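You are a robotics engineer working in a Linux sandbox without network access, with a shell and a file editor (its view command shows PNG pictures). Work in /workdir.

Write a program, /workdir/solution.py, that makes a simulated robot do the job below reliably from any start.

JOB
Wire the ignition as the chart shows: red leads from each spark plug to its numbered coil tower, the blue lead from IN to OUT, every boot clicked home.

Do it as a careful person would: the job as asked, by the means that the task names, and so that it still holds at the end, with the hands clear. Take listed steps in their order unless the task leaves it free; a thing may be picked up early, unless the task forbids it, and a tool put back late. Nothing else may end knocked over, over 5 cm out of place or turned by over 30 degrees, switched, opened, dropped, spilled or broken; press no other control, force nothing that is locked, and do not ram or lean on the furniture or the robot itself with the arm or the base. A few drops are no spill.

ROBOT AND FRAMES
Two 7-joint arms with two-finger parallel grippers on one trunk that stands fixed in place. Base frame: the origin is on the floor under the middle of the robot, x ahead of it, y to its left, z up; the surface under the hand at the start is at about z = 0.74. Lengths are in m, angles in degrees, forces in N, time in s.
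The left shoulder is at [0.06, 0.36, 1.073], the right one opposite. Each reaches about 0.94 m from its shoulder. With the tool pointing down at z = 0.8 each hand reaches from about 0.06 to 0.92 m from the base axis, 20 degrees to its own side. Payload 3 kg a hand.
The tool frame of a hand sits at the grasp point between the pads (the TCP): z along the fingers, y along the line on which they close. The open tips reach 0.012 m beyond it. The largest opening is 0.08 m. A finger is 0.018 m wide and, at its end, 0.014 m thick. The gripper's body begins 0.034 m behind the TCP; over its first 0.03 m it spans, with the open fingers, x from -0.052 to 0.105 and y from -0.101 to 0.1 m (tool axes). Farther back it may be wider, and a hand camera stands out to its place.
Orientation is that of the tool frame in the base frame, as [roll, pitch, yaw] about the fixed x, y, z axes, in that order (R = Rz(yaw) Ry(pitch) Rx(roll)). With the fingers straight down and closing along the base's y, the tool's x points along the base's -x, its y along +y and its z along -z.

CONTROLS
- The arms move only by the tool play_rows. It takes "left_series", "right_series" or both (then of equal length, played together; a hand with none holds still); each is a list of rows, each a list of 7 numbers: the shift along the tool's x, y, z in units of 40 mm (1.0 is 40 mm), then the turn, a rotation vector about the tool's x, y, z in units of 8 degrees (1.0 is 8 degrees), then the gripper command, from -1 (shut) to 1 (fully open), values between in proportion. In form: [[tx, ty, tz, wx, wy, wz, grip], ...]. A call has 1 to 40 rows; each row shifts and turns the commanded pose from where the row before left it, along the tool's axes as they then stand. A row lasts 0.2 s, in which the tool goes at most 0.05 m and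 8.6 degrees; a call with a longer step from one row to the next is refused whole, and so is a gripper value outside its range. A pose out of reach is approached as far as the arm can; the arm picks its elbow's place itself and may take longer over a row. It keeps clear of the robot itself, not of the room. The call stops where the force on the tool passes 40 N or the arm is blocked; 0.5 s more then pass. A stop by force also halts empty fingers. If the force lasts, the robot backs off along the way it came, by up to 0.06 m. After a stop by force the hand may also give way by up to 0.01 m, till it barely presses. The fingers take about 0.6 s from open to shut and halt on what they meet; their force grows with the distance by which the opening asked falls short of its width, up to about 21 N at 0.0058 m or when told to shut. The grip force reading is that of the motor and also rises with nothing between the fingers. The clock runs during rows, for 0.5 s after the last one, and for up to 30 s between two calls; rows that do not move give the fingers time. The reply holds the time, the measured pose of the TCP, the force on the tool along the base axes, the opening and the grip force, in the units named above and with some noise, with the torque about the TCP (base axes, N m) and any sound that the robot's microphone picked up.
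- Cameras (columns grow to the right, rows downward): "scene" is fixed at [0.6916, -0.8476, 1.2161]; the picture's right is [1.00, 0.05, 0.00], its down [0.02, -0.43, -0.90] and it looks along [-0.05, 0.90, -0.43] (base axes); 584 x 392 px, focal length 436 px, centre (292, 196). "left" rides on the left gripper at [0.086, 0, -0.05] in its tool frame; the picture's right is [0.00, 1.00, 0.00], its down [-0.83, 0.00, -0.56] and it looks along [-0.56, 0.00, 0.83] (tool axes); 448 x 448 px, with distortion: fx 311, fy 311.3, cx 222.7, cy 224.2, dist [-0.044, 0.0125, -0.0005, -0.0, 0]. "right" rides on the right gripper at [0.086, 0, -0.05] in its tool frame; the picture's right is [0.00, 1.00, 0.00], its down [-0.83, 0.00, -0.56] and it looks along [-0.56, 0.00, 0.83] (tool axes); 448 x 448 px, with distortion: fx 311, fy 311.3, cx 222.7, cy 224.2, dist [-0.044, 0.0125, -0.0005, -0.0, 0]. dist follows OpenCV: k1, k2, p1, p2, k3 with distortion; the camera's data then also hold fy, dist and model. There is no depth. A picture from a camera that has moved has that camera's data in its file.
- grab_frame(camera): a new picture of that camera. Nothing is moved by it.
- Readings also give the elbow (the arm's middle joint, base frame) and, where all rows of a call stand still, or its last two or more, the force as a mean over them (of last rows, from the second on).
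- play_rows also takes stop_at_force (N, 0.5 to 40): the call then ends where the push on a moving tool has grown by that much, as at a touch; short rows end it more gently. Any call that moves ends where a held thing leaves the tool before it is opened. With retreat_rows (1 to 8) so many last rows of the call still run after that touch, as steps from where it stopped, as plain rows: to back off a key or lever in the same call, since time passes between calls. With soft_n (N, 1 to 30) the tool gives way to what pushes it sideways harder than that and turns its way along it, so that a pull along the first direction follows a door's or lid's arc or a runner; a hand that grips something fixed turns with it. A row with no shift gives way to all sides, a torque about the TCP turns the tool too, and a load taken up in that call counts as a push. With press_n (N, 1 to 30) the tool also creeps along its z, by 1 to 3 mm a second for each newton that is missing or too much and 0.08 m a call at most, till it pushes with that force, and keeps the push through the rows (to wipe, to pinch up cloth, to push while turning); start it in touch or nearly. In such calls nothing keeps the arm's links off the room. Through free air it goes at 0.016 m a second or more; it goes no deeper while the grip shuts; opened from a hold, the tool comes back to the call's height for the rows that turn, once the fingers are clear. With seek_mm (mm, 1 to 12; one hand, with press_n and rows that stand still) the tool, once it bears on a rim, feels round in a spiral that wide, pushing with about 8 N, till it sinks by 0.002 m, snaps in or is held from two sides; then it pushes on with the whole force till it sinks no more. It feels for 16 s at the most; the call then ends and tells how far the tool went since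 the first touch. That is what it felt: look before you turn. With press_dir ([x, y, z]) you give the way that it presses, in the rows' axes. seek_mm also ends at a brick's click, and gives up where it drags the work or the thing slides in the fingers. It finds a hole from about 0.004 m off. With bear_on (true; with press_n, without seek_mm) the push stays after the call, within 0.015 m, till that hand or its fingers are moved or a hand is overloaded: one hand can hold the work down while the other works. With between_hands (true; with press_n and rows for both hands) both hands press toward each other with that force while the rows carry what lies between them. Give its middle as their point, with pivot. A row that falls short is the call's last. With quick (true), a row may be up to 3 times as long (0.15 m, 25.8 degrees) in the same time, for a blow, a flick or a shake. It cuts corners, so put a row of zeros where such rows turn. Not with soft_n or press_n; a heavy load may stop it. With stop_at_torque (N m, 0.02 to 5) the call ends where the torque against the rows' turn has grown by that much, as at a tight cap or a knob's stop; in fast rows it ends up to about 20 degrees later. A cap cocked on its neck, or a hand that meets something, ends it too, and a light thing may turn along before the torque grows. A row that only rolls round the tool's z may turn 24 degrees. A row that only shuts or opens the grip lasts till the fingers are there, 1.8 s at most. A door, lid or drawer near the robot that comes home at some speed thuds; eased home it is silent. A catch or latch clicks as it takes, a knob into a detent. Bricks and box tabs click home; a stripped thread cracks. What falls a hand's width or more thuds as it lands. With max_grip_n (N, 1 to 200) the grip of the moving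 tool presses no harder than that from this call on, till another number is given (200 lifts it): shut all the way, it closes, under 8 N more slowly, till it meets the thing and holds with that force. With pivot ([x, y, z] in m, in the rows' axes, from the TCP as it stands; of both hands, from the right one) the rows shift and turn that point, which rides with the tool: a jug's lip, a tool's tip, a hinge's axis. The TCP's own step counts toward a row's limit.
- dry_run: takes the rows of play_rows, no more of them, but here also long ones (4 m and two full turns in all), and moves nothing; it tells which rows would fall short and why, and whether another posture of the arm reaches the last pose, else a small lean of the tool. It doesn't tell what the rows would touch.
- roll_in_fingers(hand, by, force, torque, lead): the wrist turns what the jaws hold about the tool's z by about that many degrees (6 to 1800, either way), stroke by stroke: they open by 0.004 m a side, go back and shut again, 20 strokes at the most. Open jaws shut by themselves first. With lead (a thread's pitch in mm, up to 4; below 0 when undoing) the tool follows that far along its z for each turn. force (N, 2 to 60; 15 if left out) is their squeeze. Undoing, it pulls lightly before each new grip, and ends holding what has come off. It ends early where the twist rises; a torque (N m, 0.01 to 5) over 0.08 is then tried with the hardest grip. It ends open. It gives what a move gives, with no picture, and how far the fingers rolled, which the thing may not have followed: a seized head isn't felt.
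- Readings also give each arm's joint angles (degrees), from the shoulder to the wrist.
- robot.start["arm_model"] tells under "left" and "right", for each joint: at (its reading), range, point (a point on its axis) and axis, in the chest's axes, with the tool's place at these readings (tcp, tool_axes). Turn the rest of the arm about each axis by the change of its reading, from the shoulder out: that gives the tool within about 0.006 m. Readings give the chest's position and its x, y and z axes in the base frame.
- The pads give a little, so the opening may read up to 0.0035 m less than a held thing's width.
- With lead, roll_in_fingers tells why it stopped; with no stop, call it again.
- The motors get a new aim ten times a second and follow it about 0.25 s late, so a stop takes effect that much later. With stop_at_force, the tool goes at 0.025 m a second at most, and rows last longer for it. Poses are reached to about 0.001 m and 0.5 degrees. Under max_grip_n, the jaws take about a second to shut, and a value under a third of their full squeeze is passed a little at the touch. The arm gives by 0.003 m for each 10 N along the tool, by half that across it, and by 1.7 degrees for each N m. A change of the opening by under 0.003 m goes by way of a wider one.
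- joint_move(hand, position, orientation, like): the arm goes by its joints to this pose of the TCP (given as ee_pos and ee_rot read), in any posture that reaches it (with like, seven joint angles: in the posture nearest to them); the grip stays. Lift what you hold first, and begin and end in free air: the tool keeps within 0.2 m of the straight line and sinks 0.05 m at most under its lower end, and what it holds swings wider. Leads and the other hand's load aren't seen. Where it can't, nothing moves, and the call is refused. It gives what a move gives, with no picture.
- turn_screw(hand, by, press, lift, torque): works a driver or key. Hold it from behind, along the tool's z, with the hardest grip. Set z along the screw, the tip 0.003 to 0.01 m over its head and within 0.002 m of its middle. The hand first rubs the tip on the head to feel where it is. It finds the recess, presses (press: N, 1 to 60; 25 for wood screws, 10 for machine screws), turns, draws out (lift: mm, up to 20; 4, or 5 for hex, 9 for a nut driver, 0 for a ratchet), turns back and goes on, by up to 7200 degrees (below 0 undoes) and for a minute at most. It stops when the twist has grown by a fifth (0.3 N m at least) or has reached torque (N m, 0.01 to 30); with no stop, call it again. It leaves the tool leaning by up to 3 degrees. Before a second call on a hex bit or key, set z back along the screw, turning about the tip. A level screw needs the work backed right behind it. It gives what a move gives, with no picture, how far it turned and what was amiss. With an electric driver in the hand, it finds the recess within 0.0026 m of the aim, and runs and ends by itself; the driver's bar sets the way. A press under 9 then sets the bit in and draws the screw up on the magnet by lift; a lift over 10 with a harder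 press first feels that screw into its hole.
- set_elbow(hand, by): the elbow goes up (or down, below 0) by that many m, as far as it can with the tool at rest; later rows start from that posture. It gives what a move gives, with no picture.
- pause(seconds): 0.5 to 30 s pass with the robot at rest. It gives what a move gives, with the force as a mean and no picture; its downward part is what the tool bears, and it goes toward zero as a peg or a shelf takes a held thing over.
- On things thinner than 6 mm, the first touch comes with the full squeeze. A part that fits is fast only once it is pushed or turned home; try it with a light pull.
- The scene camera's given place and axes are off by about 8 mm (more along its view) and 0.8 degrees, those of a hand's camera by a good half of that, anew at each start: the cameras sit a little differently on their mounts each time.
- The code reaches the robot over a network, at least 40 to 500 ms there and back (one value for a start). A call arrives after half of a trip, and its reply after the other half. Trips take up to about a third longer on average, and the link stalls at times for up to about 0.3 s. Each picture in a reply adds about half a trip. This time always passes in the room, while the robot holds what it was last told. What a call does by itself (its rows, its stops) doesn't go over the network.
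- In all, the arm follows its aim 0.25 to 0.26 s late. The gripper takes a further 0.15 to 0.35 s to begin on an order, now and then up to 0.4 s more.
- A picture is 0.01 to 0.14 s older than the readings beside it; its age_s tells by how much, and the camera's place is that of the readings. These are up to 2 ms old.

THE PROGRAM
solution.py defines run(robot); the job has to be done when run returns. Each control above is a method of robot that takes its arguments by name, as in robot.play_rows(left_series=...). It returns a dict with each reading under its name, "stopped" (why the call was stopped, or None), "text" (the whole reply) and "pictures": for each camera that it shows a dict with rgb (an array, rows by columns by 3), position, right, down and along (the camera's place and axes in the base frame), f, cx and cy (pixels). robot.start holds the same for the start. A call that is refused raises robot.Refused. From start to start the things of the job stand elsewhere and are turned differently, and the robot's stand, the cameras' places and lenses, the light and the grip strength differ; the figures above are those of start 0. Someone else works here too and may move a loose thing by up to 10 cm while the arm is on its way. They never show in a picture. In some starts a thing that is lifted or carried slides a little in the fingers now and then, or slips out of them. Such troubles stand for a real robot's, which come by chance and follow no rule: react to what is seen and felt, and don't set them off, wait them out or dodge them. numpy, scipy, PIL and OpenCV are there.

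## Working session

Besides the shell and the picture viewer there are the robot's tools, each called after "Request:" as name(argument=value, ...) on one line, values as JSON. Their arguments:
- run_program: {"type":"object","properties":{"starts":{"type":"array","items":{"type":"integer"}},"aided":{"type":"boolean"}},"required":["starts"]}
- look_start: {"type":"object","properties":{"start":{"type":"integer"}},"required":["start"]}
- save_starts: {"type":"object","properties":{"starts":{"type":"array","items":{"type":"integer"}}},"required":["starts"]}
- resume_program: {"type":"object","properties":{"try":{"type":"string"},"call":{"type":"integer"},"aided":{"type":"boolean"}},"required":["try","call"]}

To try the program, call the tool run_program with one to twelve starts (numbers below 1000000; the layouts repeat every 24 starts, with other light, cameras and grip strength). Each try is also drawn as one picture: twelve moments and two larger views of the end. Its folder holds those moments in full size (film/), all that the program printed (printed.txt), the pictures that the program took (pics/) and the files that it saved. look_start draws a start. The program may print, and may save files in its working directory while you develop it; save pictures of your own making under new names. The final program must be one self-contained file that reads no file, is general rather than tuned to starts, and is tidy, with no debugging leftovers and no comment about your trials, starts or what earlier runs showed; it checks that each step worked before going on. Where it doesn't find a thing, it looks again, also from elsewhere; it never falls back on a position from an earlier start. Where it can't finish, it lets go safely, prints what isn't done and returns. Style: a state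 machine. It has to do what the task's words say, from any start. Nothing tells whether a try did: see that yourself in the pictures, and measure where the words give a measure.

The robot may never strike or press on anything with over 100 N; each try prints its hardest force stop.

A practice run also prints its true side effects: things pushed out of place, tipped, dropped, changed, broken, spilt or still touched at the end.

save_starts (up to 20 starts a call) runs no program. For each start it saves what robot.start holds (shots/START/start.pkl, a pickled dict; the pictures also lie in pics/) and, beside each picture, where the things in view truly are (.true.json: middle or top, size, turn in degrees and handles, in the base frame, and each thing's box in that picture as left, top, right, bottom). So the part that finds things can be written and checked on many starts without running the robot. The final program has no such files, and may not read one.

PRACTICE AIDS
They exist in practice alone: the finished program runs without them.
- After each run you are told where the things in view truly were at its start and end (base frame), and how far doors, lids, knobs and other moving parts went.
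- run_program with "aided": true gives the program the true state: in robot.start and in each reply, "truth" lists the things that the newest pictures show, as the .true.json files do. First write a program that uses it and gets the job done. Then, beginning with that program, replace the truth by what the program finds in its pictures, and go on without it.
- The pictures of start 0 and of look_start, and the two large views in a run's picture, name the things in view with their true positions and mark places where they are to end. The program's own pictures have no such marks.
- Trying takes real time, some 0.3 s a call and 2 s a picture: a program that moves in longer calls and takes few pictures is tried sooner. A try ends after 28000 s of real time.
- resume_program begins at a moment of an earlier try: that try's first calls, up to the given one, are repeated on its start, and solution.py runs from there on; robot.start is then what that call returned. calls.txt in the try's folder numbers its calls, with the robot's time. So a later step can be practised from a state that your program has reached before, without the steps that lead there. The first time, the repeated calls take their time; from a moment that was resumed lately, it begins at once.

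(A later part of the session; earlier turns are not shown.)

```bash
cd /workdir && ls && ls runs src && wc -l src/*.py && cat build.py
```

```text
build.py
geo.py
lib0.py
mont.py
off.py
pics
runs
sfm.py
shots
solution.py
src
st.py
st2.py
start0
t1.py
t8.py
t_cal.py
t_leads.py
t_plan.py
v
vl.py
vs.py
runs:
003_start1
004_start1
005_start1
006_start1
007_start0
007_start15
007_start4
007_start8
008_start0
008_start15
008_start4
008_start8
009_start0

src:
a_head.py
b_rig.py
c_board.py
d_leads.py
dev.py
e_plan.py
g_job.py
x_collect.py
x_settle.py
   17 src/a_head.py
  214 src/b_rig.py
  141 src/c_board.py
  331 src/d_leads.py
   50 src/dev.py
  341 src/e_plan.py
  247 src/g_job.py
   20 src/x_collect.py
   25 src/x_settle.py
 1386 total
"""build.py [final]: concatenates src into solution.py"""
import glob,sys,re
s=''.join(open(f).read() for f in sorted(glob.glob('/workdir/src/[a-w]_*.py')))
if 'final' in sys.argv:
    s=''.join(l for l in s.splitlines(True) if not re.match(r'\s*(MARK|SAY|HELD)\(',l))
else:
    s+=''.join(open('/workdir/src/'+f).read() for f in sys.argv[1:])+open('/workdir/src/dev.py').read()
open('/workdir/solution.py','w').write(s); compile(s,'solution.py','exec'); print(len(s.splitlines()),'lines')
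```

```bash
cd /workdir && cat src/a_head.py src/b_rig.py src/c_board.py
```

```text
"""Wire an ignition board: red leads from spark plugs to like-numbered towers, blue from IN to OUT."""

from dataclasses import dataclass, replace
from enum import Enum, auto
from itertools import combinations, permutations, product

import cv2
import numpy as np
from scipy import ndimage
from scipy.optimize import least_squares
from scipy.spatial import cKDTree
from scipy.spatial.transform import Rotation

HANDS = ("left", "right")
SIDE = {"left": 1.0, "right": -1.0}
UP = np.array([0.0, 0.0, 1.0])
TABLE_Z = 0.74


# ----------------------------------------------------------------------------- poses and cameras
# A pose is [x, y, z, yaw, tilt, roll]: yaw is the heading in which the hand's camera looks,
# tilt leans the wrist back from that heading, roll leans it to the right.

def ramp(values, low, high):
    return np.clip((values - low) / (high - low), 0.0, 1.0).astype(np.float32)


def unit(v):
    return v / (np.linalg.norm(v, axis=-1, keepdims=True) + 1e-12)


def wrap(degrees):
    return (degrees + 180.0) % 360.0 - 180.0


def heading(yaw, pitch=0.0):
    yaw, pitch = np.broadcast_arrays(np.radians(yaw), np.radians(pitch))
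    return np.stack([np.cos(yaw) * np.cos(pitch), np.sin(yaw) * np.cos(pitch), np.sin(pitch)], -1)


def yaw_of(v):
    return np.degrees(np.arctan2(v[..., 1], v[..., 0]))


def pose_at(point, yaw=0.0, tilt=0.0, roll=0.0):
    return np.stack(np.broadcast_arrays(*np.asarray(point, float).T, yaw, tilt, roll), -1)


def shifted(pose, by):
    return pose + pose_at(by)


def axes_of(pose):
    turn = Rotation.from_euler("ZXY", pose[..., [3, 5, 4]] * [1, 1, -1], degrees=True)
    return turn.as_matrix() * [-1.0, 1.0, -1.0]


NOMINAL_EYE = np.array([0.086, 0.0, -0.0505])


def pose_looking_at(target, distance, yaw, tilt):
    """The pose whose camera has the target in the middle of its picture."""
    axes = axes_of(pose_at(target, yaw, tilt))
    eye = target - distance * heading(yaw, tilt - 56.0)
    return pose_at(eye - axes @ NOMINAL_EYE, yaw, tilt)


class Camera:
    """A hand camera: its lens, and its mount on the tool with the correction found for it."""

    def __init__(self, picture, tool_axes):
        self.lens = np.array([[picture["f"], 0, picture["cx"]],
                              [0, picture.get("fy", picture["f"]), picture["cy"]], [0, 0, 1.0]])
        self.size = picture["rgb"].shape[1::-1]
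        self.maps = cv2.initUndistortRectifyMap(self.lens, np.array(picture.get("dist", np.zeros(5))),
                                                None, self.lens, self.size, cv2.CV_32FC1)
        given = np.array([picture["right"], picture["down"], picture["along"]]).T
        self.nominal_axes = Rotation.from_matrix(tool_axes.T @ given).as_matrix()
        self.correct(np.zeros(6))

    def correct(self, correction):
        self.correction = np.array(correction)
        self.eye = NOMINAL_EYE + correction[:3]
        self.axes = self.nominal_axes @ Rotation.from_rotvec(correction[3:]).as_matrix()

    def pixels(self, tool_points):
        local = (tool_points - self.eye) @ self.axes @ self.lens.T
        return local[..., :2] / local[..., 2:]

    def free_of_fingers(self, gap):
        """Mask of the pixels that the fingers don't hide."""
        mask = np.ones(self.size[::-1], np.uint8)
        for side in (-1, 1):
            for sections in (((0.013, 0.016), (-0.010, 0.019)), ((-0.007, 0.019), (-0.036, 0.034))):
                corners = np.array([[x, side * (gap / 2 + y), z] for z, thick in sections
                                    for x in (-0.012, 0.012) for y in (-0.001, thick)])
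                cv2.fillConvexPoly(mask, cv2.convexHull(self.pixels(corners).astype(np.int32)), 0)
        return cv2.erode(mask, np.ones((5, 5), np.uint8))


class View:
    """One undistorted picture with the tool's place when it was taken."""

    def __init__(self, camera, rgb, tcp, tool_axes, gap):
        self.camera, self.tcp, self.tool_axes, self.gap = camera, tcp, tool_axes, gap
        self.rgb = cv2.remap(np.asarray(rgb, np.float32), *camera.maps, cv2.INTER_LINEAR)

    @property
    def eye(self):
        return self.tcp + self.tool_axes @ self.camera.eye

    @property
    def matrix(self):
        return self.camera.lens @ (self.tool_axes @ self.camera.axes).T

    def pixels(self, points):
        local = (points - self.eye) @ self.matrix.T
        return local[..., :2] / np.maximum(local[..., 2:], 1e-4)

    def rays(self, pixels):
        ones = np.ones(pixels.shape[:-1] + (1,))
        return np.concatenate([pixels, ones], -1) @ np.linalg.inv(self.matrix).T

    def on_plane(self, image, origin, per_column, per_row, size):
        """The image as it falls on a plane, sampled on a grid of (columns, rows)."""
        homography = self.matrix @ np.array([per_column, per_row, origin - self.eye]).T
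        return cv2.warpPerspective(image, homography, size, flags=cv2.INTER_LINEAR | cv2.WARP_INVERSE_MAP)


# ----------------------------------------------------------------------------- the arms

class Rig:
    """Moves the hands through poses and keeps the newest readings."""

    def __init__(self, robot):
        self.robot = robot
        self.reading = robot.start
        self.sounds = []
        self.aim = {hand: np.zeros(6) for hand in HANDS}
        self.aim = {hand: self.pose(hand) for hand in HANDS}
        self.opening = {hand: self.gap(hand) for hand in HANDS}
        self.cameras = {hand: Camera(self.picture(hand), self.tool_axes(hand)) for hand in HANDS}

    def tcp(self, hand):
        return np.array(self.reading[hand + "_ee_pos"], float)

    def tool_axes(self, hand):
        return Rotation.from_euler("xyz", self.reading[hand + "_ee_rot"], degrees=True).as_matrix()

    def pose(self, hand):
        turn = Rotation.from_matrix(self.tool_axes(hand) * [-1.0, 1.0, -1.0])
        yaw, roll, pitch = turn.as_euler("ZXY", degrees=True)
        near = self.aim[hand][3]
        return pose_at(self.tcp(hand), near + wrap(yaw - near), -pitch, roll)

    def gap(self, hand):
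        return float(self.reading[hand + "_finger_gap"])

    def force(self, hand):
        return np.array(self.reading[hand + "_ft_force"], float)

    def note(self, reply):
        if "left_ee_pos" in reply:
            self.reading = reply
        if reply.get("heard"):
            self.sounds.append(str(reply["heard"]))
        return reply

    def picture(self, hand):
        return self.note(self.robot.grab_frame(camera=hand))["pictures"][hand]

    def look(self, hand):
        return View(self.cameras[hand], self.picture(hand)["rgb"], self.tcp(hand), self.tool_axes(hand),
                    self.gap(hand))

    def wait(self, seconds=0.5):
        return self.note(self.robot.pause(seconds=seconds))

    def rows(self, hand, poses):
        grip = float(np.clip(self.opening[hand] / 0.04 - 1, -1, 1))
        rows = []
        for a, b in zip([self.aim[hand], *poses], poses):
            axes = axes_of(a)
            turn = Rotation.from_matrix(axes.T @ axes_of(b)).as_rotvec(degrees=True)
            rows.append([*(axes.T @ (b[:3] - a[:3]) / 0.04).tolist(), *(turn / 8).tolist(), grip])
        return rows

    def timetable(self, routes, step):
        """Each hand's route of poses, cut into the same number of short steps."""
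        knots, marks = {}, {}
        for hand, route in routes.items():
            knots[hand] = np.array([self.aim[hand], *route])
            legs = np.diff(knots[hand], axis=0)
            turn = np.linalg.norm(legs[:, 3:], axis=1) + 0.4 * np.abs(legs[:, 3:5]).min(axis=1)
            spans = np.maximum(np.linalg.norm(legs[:, :3], axis=1) / step, turn / 8.0)
            marks[hand] = np.concatenate([[0.0], np.cumsum(spans + 1e-6)])
        count = int(np.ceil(max(m[-1] for m in marks.values())))
        speeds = np.array([0.4, *[1.0] * (count - 1), 0.6, 0.25] if count > 2 else [1.0] * count)
        progress = np.cumsum(speeds) / speeds.sum()
        return {hand: list(np.array([np.interp(progress * marks[hand][-1], marks[hand], column)
                                     for column in knots[hand].T]).T) for hand in routes}

    def move_both(self, routes, step=0.045, rest=0, **options):
        """Follow the routes and rest for so many rows; False if the robot stopped on the way."""
        plan = {hand: poses + poses[-1:] * rest for hand, poses in self.timetable(routes, step).items()}
        for first in range(0, len(next(iter(plan.values()))), 40):
            part = {hand: poses[first:first + 40] for hand, poses in plan.items()}
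            series = {hand + "_series": self.rows(hand, poses) for hand, poses in part.items()}
            stopped = self.note(self.robot.play_rows(**series, **options))["stopped"]
            arrived = not stopped
            for hand, poses in part.items():
                nearest = min(reversed(poses), key=lambda pose: self.miss(hand, pose))
                self.aim[hand] = nearest if stopped else poses[-1]
                if stopped or self.miss(hand, poses[-1]) > 0.025:
                    self.aim[hand] = self.pose(hand)
                    arrived = False
            if not arrived:
                return False
        return True

    def move(self, hand, *route, **options):
        return self.move_both({hand: route}, **options)

    def miss(self, hand, pose):
        turn = Rotation.from_matrix(axes_of(pose).T @ self.tool_axes(hand)).magnitude()
        return np.linalg.norm(self.tcp(hand) - pose[:3]) + 0.15 * turn

    def set_opening(self, hand, width):
        self.opening[hand] = width
        self.move(hand, self.aim[hand])
        return self.gap(hand)


# ----------------------------------------------------------------------------- the board
# Board frame: x into the blocks from their front face, y to the left from the first plug, z as the base's.

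POST_Y = np.array([0.0, -0.060, -0.120, -0.180, -0.250, -0.295, -0.340, -0.385, -0.430, -0.515])
PLUGS, TOWERS, IN, OUT = (0, 1, 2, 3), (4, 5, 6, 7), 8, 9
POST_Z = TABLE_Z + 0.055
BLOCK_TOP_Z = TABLE_Z + 0.1004
PLATE_Y = (-0.587, 0.062)
TABLE_FRONT, TABLE_Y = -0.300, (-0.85, 0.35)
HOME = 0.0365  # from the front face to the middle of a seated boot
NUMERAL_PIXEL = 0.0005
NUMERAL_MIDDLE = {"front": (0.0, TABLE_Z + 0.0823), "top": (0.0179, BLOCK_TOP_Z)}
NUMERAL_INK = np.array([[0.5, -0.7], [0.4, 0.0], [-0.4, 0.5], [-0.5, 0.2]]) / 1000  # left and up, of 1 to 4


@dataclass
class Board:
    x: float
    y: float
    yaw: float
    tower_of: tuple = TOWERS

    @property
    def axes(self):
        return np.array([heading(self.yaw), heading(self.yaw + 90), UP]).T

    def to_base(self, local):
        return np.asarray(local) @ self.axes.T + [self.x, self.y, 0.0]

    def to_local(self, points):
        return (points - np.array([self.x, self.y, 0.0])) @ self.axes

    def before_post(self, post, distance):
        return self.to_base([-distance, POST_Y[post], POST_Z])

    def pairs(self):
        return [*zip(PLUGS, self.tower_of), (IN, OUT)]

    def numeral(self, post, face):
        """Where the middle of the ink of a post's numeral is."""
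        left, up = NUMERAL_INK[post if post in PLUGS else self.tower_of.index(post)]
        x, z = NUMERAL_MIDDLE[face]
        return self.to_base([x + up * (face == "top"), POST_Y[post] + left, z + up * (face == "front")])


@dataclass
class Numeral:
    point: np.ndarray
    shape: np.ndarray


def find_numerals(view, middle, left, up, extent, light):
    """Numerals, light on dark or dark on light, on a piece of a plane."""
    size = tuple(int(e / NUMERAL_PIXEL) for e in extent)
    corner = middle + (left * extent[0] + up * extent[1]) / 2
    grid = (corner, -left * NUMERAL_PIXEL, -up * NUMERAL_PIXEL, size)
    grey = cv2.GaussianBlur(view.on_plane(view.rgb.mean(axis=2), *grid), (0, 0), 1.0)
    clear = view.on_plane(view.camera.free_of_fingers(view.gap).astype(np.float32), *grid) > 0.99
    kernel = cv2.getStructuringElement(cv2.MORPH_RECT, (51, 1))
    ground = cv2.morphologyEx(grey, cv2.MORPH_OPEN if light else cv2.MORPH_CLOSE, kernel)
    ink = np.abs(grey - ground)
    peak = cv2.dilate(ink, np.ones((13, 21), np.uint8))
    inked = (ink > 0.5 * peak) & (ink > 0.2 * np.maximum(grey, ground) + 4)
    count, labels, boxes, _ = cv2.connectedComponentsWithStats(inked.astype(np.uint8))
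    found = []
    for label in range(1, count):
        x, y, width, height, area = boxes[label]
        around = np.s_[max(y - 3, 0):y + height + 3, max(x - 3, 0):x + width + 3]
        inside = x > 0 and y > 0 and x + width < size[0] and y + height < size[1]
        if not (inside and 26 <= width <= 44 and 40 <= height <= 54 and area > 350 and clear[around].all()):
            continue
        near = cv2.dilate((labels == label).astype(np.uint8), np.ones((5, 5), np.uint8))
        weight = (np.clip(ink / (peak + 1e-3) * 2.5 - 0.75, 0, 1) * near).astype(np.float32)
        row, column = ndimage.center_of_mass(weight)
        shape = cv2.getRectSubPix(cv2.GaussianBlur(weight, (0, 0), 1.5), (48, 60), (column, row)).ravel()
        found.append(Numeral(corner + grid[1] * column + grid[2] * row, unit(shape - shape.mean())))
    return found


def find_row(view, posts):
    """The four numerals on top of a block, from left to right, or None."""
    found = find_numerals(view, np.array([0.84, 0.0, BLOCK_TOP_Z]), heading(90), heading(0), (0.9, 0.24),
                          light=posts == TOWERS)
    found.sort(key=lambda numeral: -numeral.point[1])
    along = POST_Y[list(posts)] - POST_Y[list(posts)].mean()

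    def misfit(row):
        points = np.array([numeral.point for numeral in row])
        stretch = along @ points / (along @ along)
        uneven = np.abs(points - points.mean(axis=0) - np.outer(along, stretch)).max()
        return uneven + 0.01 * abs(np.linalg.norm(stretch) - 1)

    best = min(combinations(found, 4), key=misfit, default=None)
    return best if best and misfit(best) < 0.002 else None


def board_from_rows(plugs, towers):
    """A first estimate of the board, with each plug matched to the tower that bears its numeral."""
    points = np.array([numeral.point for numeral in (*plugs, *towers)])
    order = max(permutations(range(4)), key=lambda p: sum(plugs[i].shape @ towers[k].shape for i, k in enumerate(p)))
    board = Board(0.0, 0.0, yaw_of(points[0] - points[3] + points[4] - points[7]) - 90,
                  tuple(TOWERS[k] for k in order))
    offsets = points - [board.numeral(post, "top") for post in PLUGS + TOWERS]
    board.x, board.y = offsets.mean(axis=0)[:2]
    alike = min(plugs[i].shape @ towers[k].shape for i, k in enumerate(order))
    return board if np.abs(offsets - offsets.mean(axis=0)).max() < 0.025 and alike > 0.7 else None


def sight_numerals(board, views):
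    """(view, post, face, pixel) for each numeral that the views show."""
    sightings = []
    ahead, left, _ = board.axes.T
    for view, post, face in product(views, PLUGS + TOWERS, NUMERAL_MIDDLE):
        expected = board.numeral(post, face)
        normal, up = (UP, ahead) if face == "top" else (-ahead, UP)
        if unit(view.eye - expected) @ normal < 0.35:
            continue
        found = find_numerals(view, expected, left, up, (0.06, 0.07), light=post in TOWERS)
        if found:
            nearest = min(found, key=lambda numeral: np.linalg.norm(numeral.point - expected))
            sightings.append((view, post, face, view.pixels(nearest.point)))
    return sightings


def calibrate(board, cameras, views):
    """Fit the board's place and both cameras' mounts to the numerals; True if they agree."""
    def residuals(values):
        board.x, board.y, board.yaw = values[0], values[1], np.degrees(values[2])
        for camera, correction in zip(cameras, values[3:].reshape(-1, 6)):
            camera.correct(correction)
        misses = [view.pixels(board.numeral(post, face)) - pixel for view, post, face, pixel in sightings]
        return np.concatenate([*misses, 0.3 * values[3:] / np.tile([0.005] * 3 + [0.006] * 3, 2)])

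    values = np.concatenate([[board.x, board.y, np.radians(board.yaw)], *[c.correction for c in cameras]])
    for scale in (3.0, 0.5):
        sightings = sight_numerals(board, views)
        values = least_squares(residuals, values, loss="soft_l1", f_scale=scale, x_scale=0.003).x
    good = np.linalg.norm(residuals(values)[:2 * len(sightings)].reshape(-1, 2), axis=1) < 1.2
    return all(sum(ok for ok, s in zip(good, sightings) if s[0].camera is camera) >= 20 for camera in cameras)
```

```bash
cd /workdir && cat src/d_leads.py
```

```text
# ----------------------------------------------------------------------------- seeing the leads

BOOT_HALF, BOOT_RADIUS = 0.024, 0.0087
BOOT_PROFILE = ([-0.024, -0.012, 0.024], [0.0048, BOOT_RADIUS, BOOT_RADIUS])
CABLE_RADIUS = {"red": 0.0035, "blue": 0.0025}
CABLE_LENGTH = {"red": 0.40, "blue": 0.296}
LEAD_COUNT = {"red": 4, "blue": 1}
LENGTH_SCATTER = 0.007
TRACE_STEP = 0.006
VOXEL = 0.002


@dataclass(eq=False)
class Boot:
    colour: str  # of its lead
    middle: np.ndarray
    axis: np.ndarray  # toward the mouth
    score: float = 0.0  # how well it is seen
    post: int = None

    @property
    def tail(self):
        return self.middle - BOOT_HALF * self.axis

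    @property
    def yaw(self):
        return yaw_of(self.axis)

    @property
    def pitch(self):
        return np.degrees(np.arcsin(self.axis[2]))

    def spine(self):
        return self.middle + np.outer(np.linspace(-0.016, 0.018, 7), self.axis)


@dataclass(eq=False)
class Lead:
    ends: tuple
    path: np.ndarray  # from the tail of the first end to that of the second
    cost: float  # how badly that course fits the pictures
    margin: float = 0.0  # how much worse any other pairing of the boots fits

    @property
    def colour(self):
        return self.ends[0].colour

    @property
    def loose(self):
        return [end for end in self.ends if end.post is None]

    def partner(self, boot):
        return self.ends[boot is self.ends[0]]

    def path_from(self, boot):
        return self.path if boot is self.ends[0] else self.path[::-1]

    def turning(self, boot):
        """The degrees by which the lead bends to the left, from this boot to the other."""
        steps = np.vstack([-boot.axis, np.diff(self.path_from(boot)[::2], axis=0), self.partner(boot).axis])
        return wrap(np.diff(yaw_of(steps))).sum()


def sample(image, pixels):
    flat = pixels.reshape(-1, pixels.shape[-2], 2).astype(np.float32)
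    return cv2.remap(image, flat, None, cv2.INTER_LINEAR).reshape(pixels.shape[:-1] + image.shape[2:])


class Colours:
    """What each pixel of a view shows: red, blue, black rubber or ground."""

    def __init__(self, view, board):
        self.view = view
        columns, rows = np.meshgrid(*map(np.arange, view.camera.size))
        rays = view.rays(np.stack([columns, rows], -1).astype(float))
        self.depth = np.clip((TABLE_Z - view.eye[2]) / np.minimum(rays[..., 2], -1e-3), 0.0, 2.0)
        x, y, _ = np.moveaxis(board.to_local(view.eye + rays * self.depth[..., None]), -1, 0)
        on_board = (x > -0.004) & (y > PLATE_Y[0] - 0.01 - 2 * x) & (y < PLATE_Y[1] + 0.01 + 2 * x)
        self.valid = view.camera.free_of_fingers(view.gap).astype(np.float32)
        on_table = ((x > TABLE_FRONT + 0.003) & (x < 0.25) & (y > TABLE_Y[0] + 0.004) & (y < TABLE_Y[1] - 0.004)
                    & ~on_board & (self.valid > 0))
        ground = view.rgb[on_table] if on_table.sum() > 2000 else view.rgb.reshape(-1, 3)
        balanced = cv2.GaussianBlur(view.rgb, (0, 0), 0.6) / np.percentile(ground[::7], 65, axis=0).astype(np.float32)
        r, g, b = np.moveaxis(balanced + 1e-3, -1, 0)
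        red = ramp((r - np.maximum(g, b)) / (r + 0.05), 0.2, 0.55)
        blue = ramp((b - r) / (b + 0.25), 0.2, 0.5)
        span = int(np.clip(0.03 * view.camera.lens[0, 0] / (view.eye[2] - TABLE_Z), 25, 120))
        lit = np.clip(cv2.morphologyEx(r, cv2.MORPH_CLOSE, np.ones((span, span), np.uint8)), 0.45, 1.1)
        dark = ramp(r / lit, 0.72, 0.42) * (1 - red) * (1 - blue)
        glint = cv2.getStructuringElement(cv2.MORPH_ELLIPSE, (span // 10 * 2 + 1,) * 2)
        dark = np.minimum(cv2.morphologyEx(dark, cv2.MORPH_CLOSE, glint), np.maximum(dark, ramp(b / r, 1.05, 1.2)))
        self.cable = {"red": red * self.valid, "blue": blue * self.valid}
        self.other = {"red": np.maximum(blue, dark * on_table), "blue": np.maximum(red, dark * on_table)}
        # Channels: it is a boot, it may be or hide one, it is in view.
        self.rubber = {"red": np.dstack([dark * on_table, np.clip(dark + red + blue, 0, 1), np.ones_like(r)]),
                       "blue": np.dstack([blue, np.clip(dark * on_table + red + blue, 0, 1), np.ones_like(r)])}
        for layers in self.rubber.values():
            layers *= self.valid[..., None]

    def cable_cost(self, colour):
        """Channels: how far from the middle of a cable, from 0 to 1, and the pixel's weight."""
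        fine = (cv2.resize(self.cable[colour], None, fx=2, fy=2) > 0.5).astype(np.uint8)
        inward = cv2.distanceTransform(fine, cv2.DIST_L2, 5) - cv2.distanceTransform(1 - fine, cv2.DIST_L2, 5)
        metres = cv2.resize(inward, self.view.camera.size) / 2 * self.depth / self.view.camera.lens[0, 0]
        cost = ramp(CABLE_RADIUS[colour] - metres, 0.0003, 0.006)
        cost = np.minimum(cost, 1 - 0.55 * self.other[colour])
        weight = self.valid * ramp(self.depth, 0.9, 0.3)
        return np.dstack([cost * weight, weight])


class Volume:
    """The weighted mean, over views, of a picture's value at each place over the table."""

    def __init__(self, board, views, images, unseen, height):
        self.board = board
        self.corner = np.array([TABLE_FRONT - 0.16, TABLE_Y[0] - 0.04, TABLE_Z - 0.024])
        size = (int(-self.corner[0] / VOXEL) + 10, int((TABLE_Y[1] - TABLE_Y[0] + 0.08) / VOXEL))
        ahead, left, _ = board.axes.T * VOXEL
        layers = []
        for level in range(int((height + 0.024) / VOXEL)):
            origin = board.to_base(self.corner + UP * VOXEL * level)
            total = sum(view.on_plane(image, origin, ahead, left, size) for view, image in zip(views, images))
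            layers.append((total[..., 0] + 0.15 * unseen) / (total[..., 1] + 0.15))
        self.values, self.unseen = np.array(layers), unseen

    def at(self, points):
        index = (self.board.to_local(points) - self.corner) / VOXEL
        return ndimage.map_coordinates(self.values, index.T[::-1], order=1, cval=self.unseen)

    def point(self, index):
        return self.board.to_base(self.corner + index[..., ::-1] * VOXEL)


def boot_scores(shots, colour, middles, axes):
    """How well boots at these places and along these axes explain the pictures; about 1 at best."""
    stations = np.linspace(-0.021, 0.021, 8)
    radii = np.interp(stations, *BOOT_PROFILE)[:, None]
    axes, middles = axes[:, None], middles[:, None]
    spine = middles + axes * stations[:, None]
    stub = middles - axes * np.array([0.028, 0.032, 0.036])[:, None]
    total, weight = 0.0, 0.25
    for shot in shots:
        view = shot.view
        sight = unit(middles - view.eye)
        across = unit(np.cross(axes, sight))
        onward = np.cross(sight, across)
        rim = unit(onward - axes * (onward * axes).sum(-1, keepdims=True))
        arc = np.radians([-50.0, -17.0, 17.0, 50.0])[:, None]
        lip = middles + axes * BOOT_HALF + (rim * np.cos(arc) + across * np.sin(arc)) * (BOOT_RADIUS - 0.0005)
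        outline = np.concatenate([spine + across * radii, spine - across * radii, lip], axis=1)
        outward = np.concatenate([across.repeat(8, 1), -across.repeat(8, 1), onward.repeat(4, 1)], axis=1)
        inner = sample(shot.rubber[colour], view.pixels(np.concatenate([outline - 0.0018 * outward, spine], 1)))
        outer = sample(shot.rubber[colour], view.pixels(outline + 0.0018 * outward))
        cable = sample(shot.cable[colour], view.pixels(stub)).mean(axis=1)
        body = (inner[..., 0] + inner[..., 1] - inner[..., 2]).mean(axis=1) - 0.7 * outer[..., 0].mean(axis=1)
        total = total + 0.8 * body + 0.3 * cable
        weight = weight + inner[..., 2].mean(axis=1)
    return total / weight + np.zeros(len(middles))


def search_boot(shots, boot, spread, rounds):
    """A narrowing random search round a boot; spread is for x, y, z, yaw and pitch."""
    random = np.random.default_rng(0)
    best, scatter = np.array([*boot.middle, boot.yaw, boot.pitch]), np.diag(np.square(spread))
    for _ in range(rounds):
        trials = random.multivariate_normal(best, scatter, 80)
        trials[0] = best
        floor = TABLE_Z + BOOT_RADIUS + 0.016 * np.abs(np.sin(np.radians(trials[:, 4])))
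        trials[:, 2] = np.maximum(trials[:, 2], floor)
        scores = boot_scores(shots, boot.colour, trials[:, :3], heading(trials[:, 3], trials[:, 4]))
        top = np.argsort(-scores)[:10]
        scatter = 0.2 * scatter + 0.8 * (trials[top] - best).T @ (trials[top] - best) / len(top)
        best = trials[top[:5]].mean(axis=0)
    return Boot(boot.colour, best[:3], heading(best[3], best[4]), float(scores[top[:5]].mean()))


def refine_boot(shots, boot):
    """The best fit near a boot: flat on the table, unless a raised one fits clearly better."""
    shots = [shot for shot in shots if sample(shot.valid, shot.view.pixels(boot.spine())).any()]
    lying = Boot(boot.colour, np.array([*boot.middle[:2], TABLE_Z + BOOT_RADIUS]), heading(boot.yaw))
    lying = search_boot(shots, lying, [0.004, 0.004, 0.0, 12.0, 0.0], 7)
    if lying.score > 0.88:
        return lying
    raised = search_boot(shots, boot, [0.004, 0.004, 0.005, 12.0, 14.0], 12)
    return raised if raised.score > lying.score + 0.05 else lying


def find_boots(board, shots, colour, seated):
    """The loose boots of one colour of lead."""
    images = []
    for shot in shots:
        core = cv2.blur(shot.rubber[colour], (7, 7))
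        images.append(np.dstack([core[..., 0] + core[..., 1] - core[..., 2], core[..., 2]]))
    volume = Volume(board, [shot.view for shot in shots], images, -1.0, 0.10)
    values = volume.values[::2, ::2, ::2]
    peaks = np.argwhere((values == ndimage.maximum_filter(values, 5)) & (values > 0.3))
    peaks = peaks[np.argsort(-values[tuple(peaks.T)])]
    yaws, pitches, slides = (grid.ravel() for grid in np.meshgrid(
        np.arange(0, 360, 15), [-55, -25, 0, 25], [-0.016, -0.008, 0.0, 0.008]))
    axes = heading(yaws, pitches)
    found, tried = [], []
    for point in volume.point(2 * peaks):
        point[2] = max(point[2], TABLE_Z + BOOT_RADIUS)
        taken = [boot.spine() for boot in found + seated if boot.score > 0.7] + tried
        if board.to_local(point)[0] > -0.006 or any(np.linalg.norm(t - point, axis=1).min() < 0.011 for t in taken):
            continue
        tried.append(point[None])
        middles = point + axes * slides[:, None]
        first = np.argmax(boot_scores(shots, colour, middles, axes))
        found.append(refine_boot(shots, Boot(colour, middles[first], axes[first])))
        if len(tried) >= 40:
            break
    boots = []
    for boot in sorted(found, key=lambda b: -b.score):
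        apart = all(np.sort(cKDTree(other.spine()).query(boot.spine())[0])[2] > 0.012 for other in boots + seated)
        if boot.score > 0.42 and apart:
            boots.append(boot)
    return boots


class Trails:
    """The likely courses of the cable that leaves a boot, grown step by step to its whole length."""

    def __init__(self, volume, boot):
        self.boot = boot
        self.steps = round(CABLE_LENGTH[boot.colour] / TRACE_STEP)
        turns = np.concatenate([size * np.exp(2j * np.pi * np.arange(count) / count)
                                for size, count in ((0.0, 1), (0.07, 4), (0.16, 8), (0.29, 8), (0.45, 12))])
        points, ways, costs = boot.tail[None], -boot.axis[None], np.zeros(1)
        self.layers = [(points, ways, costs, np.zeros(1, int))]
        for _ in range(self.steps + 3):
            level = unit(np.cross(UP + 1e-3, ways))
            options = unit(ways[:, None] + level[:, None] * turns.real[:, None]
                           + np.cross(ways, level)[:, None] * turns.imag[:, None])
            reached = (points[:, None] + TRACE_STEP * options).reshape(-1, 3)
            over_table = volume.board.to_local(reached)[:, 0] > TABLE_FRONT
            reached[over_table, 2] = np.maximum(reached[over_table, 2], TABLE_Z + CABLE_RADIUS[boot.colour])
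            misfit = volume.at(reached)
            totals = (costs[:, None] + 3.0 * np.abs(turns) ** 2).ravel() + misfit
            rank = totals + 10.0 * np.maximum(misfit - 0.5, 0.0)
            keep = np.flatnonzero((rank < rank.min() + 14.0) & (misfit < max(0.8, misfit.min() + 0.1)))
            keep = keep[np.argsort(rank[keep])]
            options = unit(reached[keep] - points[keep // len(turns)])
            chosen = first_in_cells(np.hstack([reached[keep] / 0.004, options / 0.25]), 1)
            chosen = chosen[first_in_cells(np.hstack([reached[keep][chosen] / 0.016, options[chosen] / 0.5]), 3)][:450]
            keep = keep[chosen]
            points, ways, costs = reached[keep], options[chosen], totals[keep]
            self.layers.append((points, ways, costs, keep // len(turns)))

    def path(self, step, index):
        points = []
        for layer in self.layers[step::-1]:
            points.append(layer[0][index])
            index = layer[3][index]
        return np.array(points[::-1])

    def meeting(self, other):
        """The best lead of the right length that joins these trails to another boot's."""
        best = (np.inf,)
        for step, extra in product(range(4, self.steps - 3, 5), range(-3, 4)):
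            points, ways, costs, _ = self.layers[step]
            far_step = self.steps - step + extra
            far_points, far_ways, far_costs, _ = other.layers[far_step]
            gaps, nearest = cKDTree(np.hstack([far_points / 0.005, -far_ways / 0.45])).query(
                np.hstack([points / 0.005, ways / 0.45]), k=4, distance_upper_bound=3.0)
            totals = costs[:, None] + np.append(far_costs, 0.0)[nearest] + gaps ** 2
            totals += (extra * TRACE_STEP / LENGTH_SCATTER) ** 2
            index = np.unravel_index(np.argmin(totals), totals.shape)
            best = min(best, (totals[index], step, index[0], far_step, nearest[index]))
        if np.isinf(best[0]):
            return []
        path = np.vstack([self.path(*best[1:3]), other.path(*best[3:])[-2::-1]])
        return [Lead((self.boot, other.boot), path, float(best[0]))]

    def loose_ends(self):
        """Leads whose second boot isn't seen."""
        points, ways, costs, _ = self.layers[self.steps]
        return [Lead((self.boot, Boot(self.boot.colour, points[k] + BOOT_HALF * ways[k], ways[k])),
                     self.path(self.steps, k), float(costs[k]) + 9.0) for k in first_in_cells(points / 0.04, 1)[:4]]


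def first_in_cells(coordinates, count):
    """Indices, in order, of the first so many rows that fall into each unit cell."""
    keys = np.floor(coordinates).astype(np.int64) @ (1021 ** np.arange(coordinates.shape[1]))
    order = np.argsort(keys, kind="stable")
    rank = np.arange(len(keys)) - np.searchsorted(keys[order], keys[order])
    return np.sort(order[rank < count])


def pair_up(candidates, count, seated):
    """The sets of leads that share no boot and take in all seated ones: (cost, leads), best first."""
    trees = [cKDTree(lead.path) for lead in candidates]
    clash = np.zeros((len(candidates),) * 2)
    for (i, a), (k, b) in combinations(enumerate(candidates), 2):
        shared = ramp(trees[i].query(b.path)[0], 0.0055, 0.0035).sum()
        clash[i, k] = np.inf if set(a.ends) & set(b.ends) else 0.5 * shared
    sets = [(0.0, ())]
    for _ in range(count):
        sets = [(cost + candidates[k].cost + clash[list(chosen), k].sum(), chosen + (k,)) for cost, chosen in sets
                for k in range(chosen[-1] + 1 if chosen else 0, len(candidates))]
        sets = sorted(s for s in sets if np.isfinite(s[0]))[:3000]
    answers = [(cost, [candidates[k] for k in chosen]) for cost, chosen in sets]
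    return [(cost, leads) for cost, leads in answers if set(seated) <= {end for lead in leads for end in lead.ends}]


def find_leads(board, shots, colour, filled):
    """The leads of one colour, given the posts that have a boot on them."""
    seated = [Boot(colour, board.before_post(post, HOME), heading(board.yaw), 1.0, post)
              for post in filled if (post >= IN) == (colour == "blue")]
    boots = seated + find_boots(board, shots, colour, seated)[:2 * LEAD_COUNT[colour] + 2 - len(seated)]
    volume = Volume(board, [shot.view for shot in shots], [shot.cable_cost(colour) for shot in shots], 0.6, 0.17)
    trails = [Trails(volume, boot) for boot in boots]
    candidates = [lead for a, b in combinations(trails, 2) for lead in a.meeting(b)]
    candidates += [lead for trail in trails for lead in trail.loose_ends()]
    answers = pair_up(sorted(candidates, key=lambda lead: lead.cost), LEAD_COUNT[colour], seated)
    if not answers:
        return []
    cost, leads = answers[0]
    for lead in leads:
        lead.margin = next((other - cost for other, rest in answers if lead not in rest), 99.0)
    return leads


def cable_shift(shot, lead, pose):
    """How far to the side of its traced course the cable lies at a grasp, and whether it is seen there at all."""
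    piece = lead.path[np.linalg.norm(lead.path - pose[:3], axis=1) < 0.016]
    shifts = np.outer(np.linspace(-0.009, 0.009, 37), heading(pose[3] + 90))
    cover = sample(shot.cable[lead.colour], shot.view.pixels(piece + shifts[:, None])).mean(axis=1)
    return cover ** 2 @ shifts / (cover @ cover + 1e-6), cover.max() > 0.7
```

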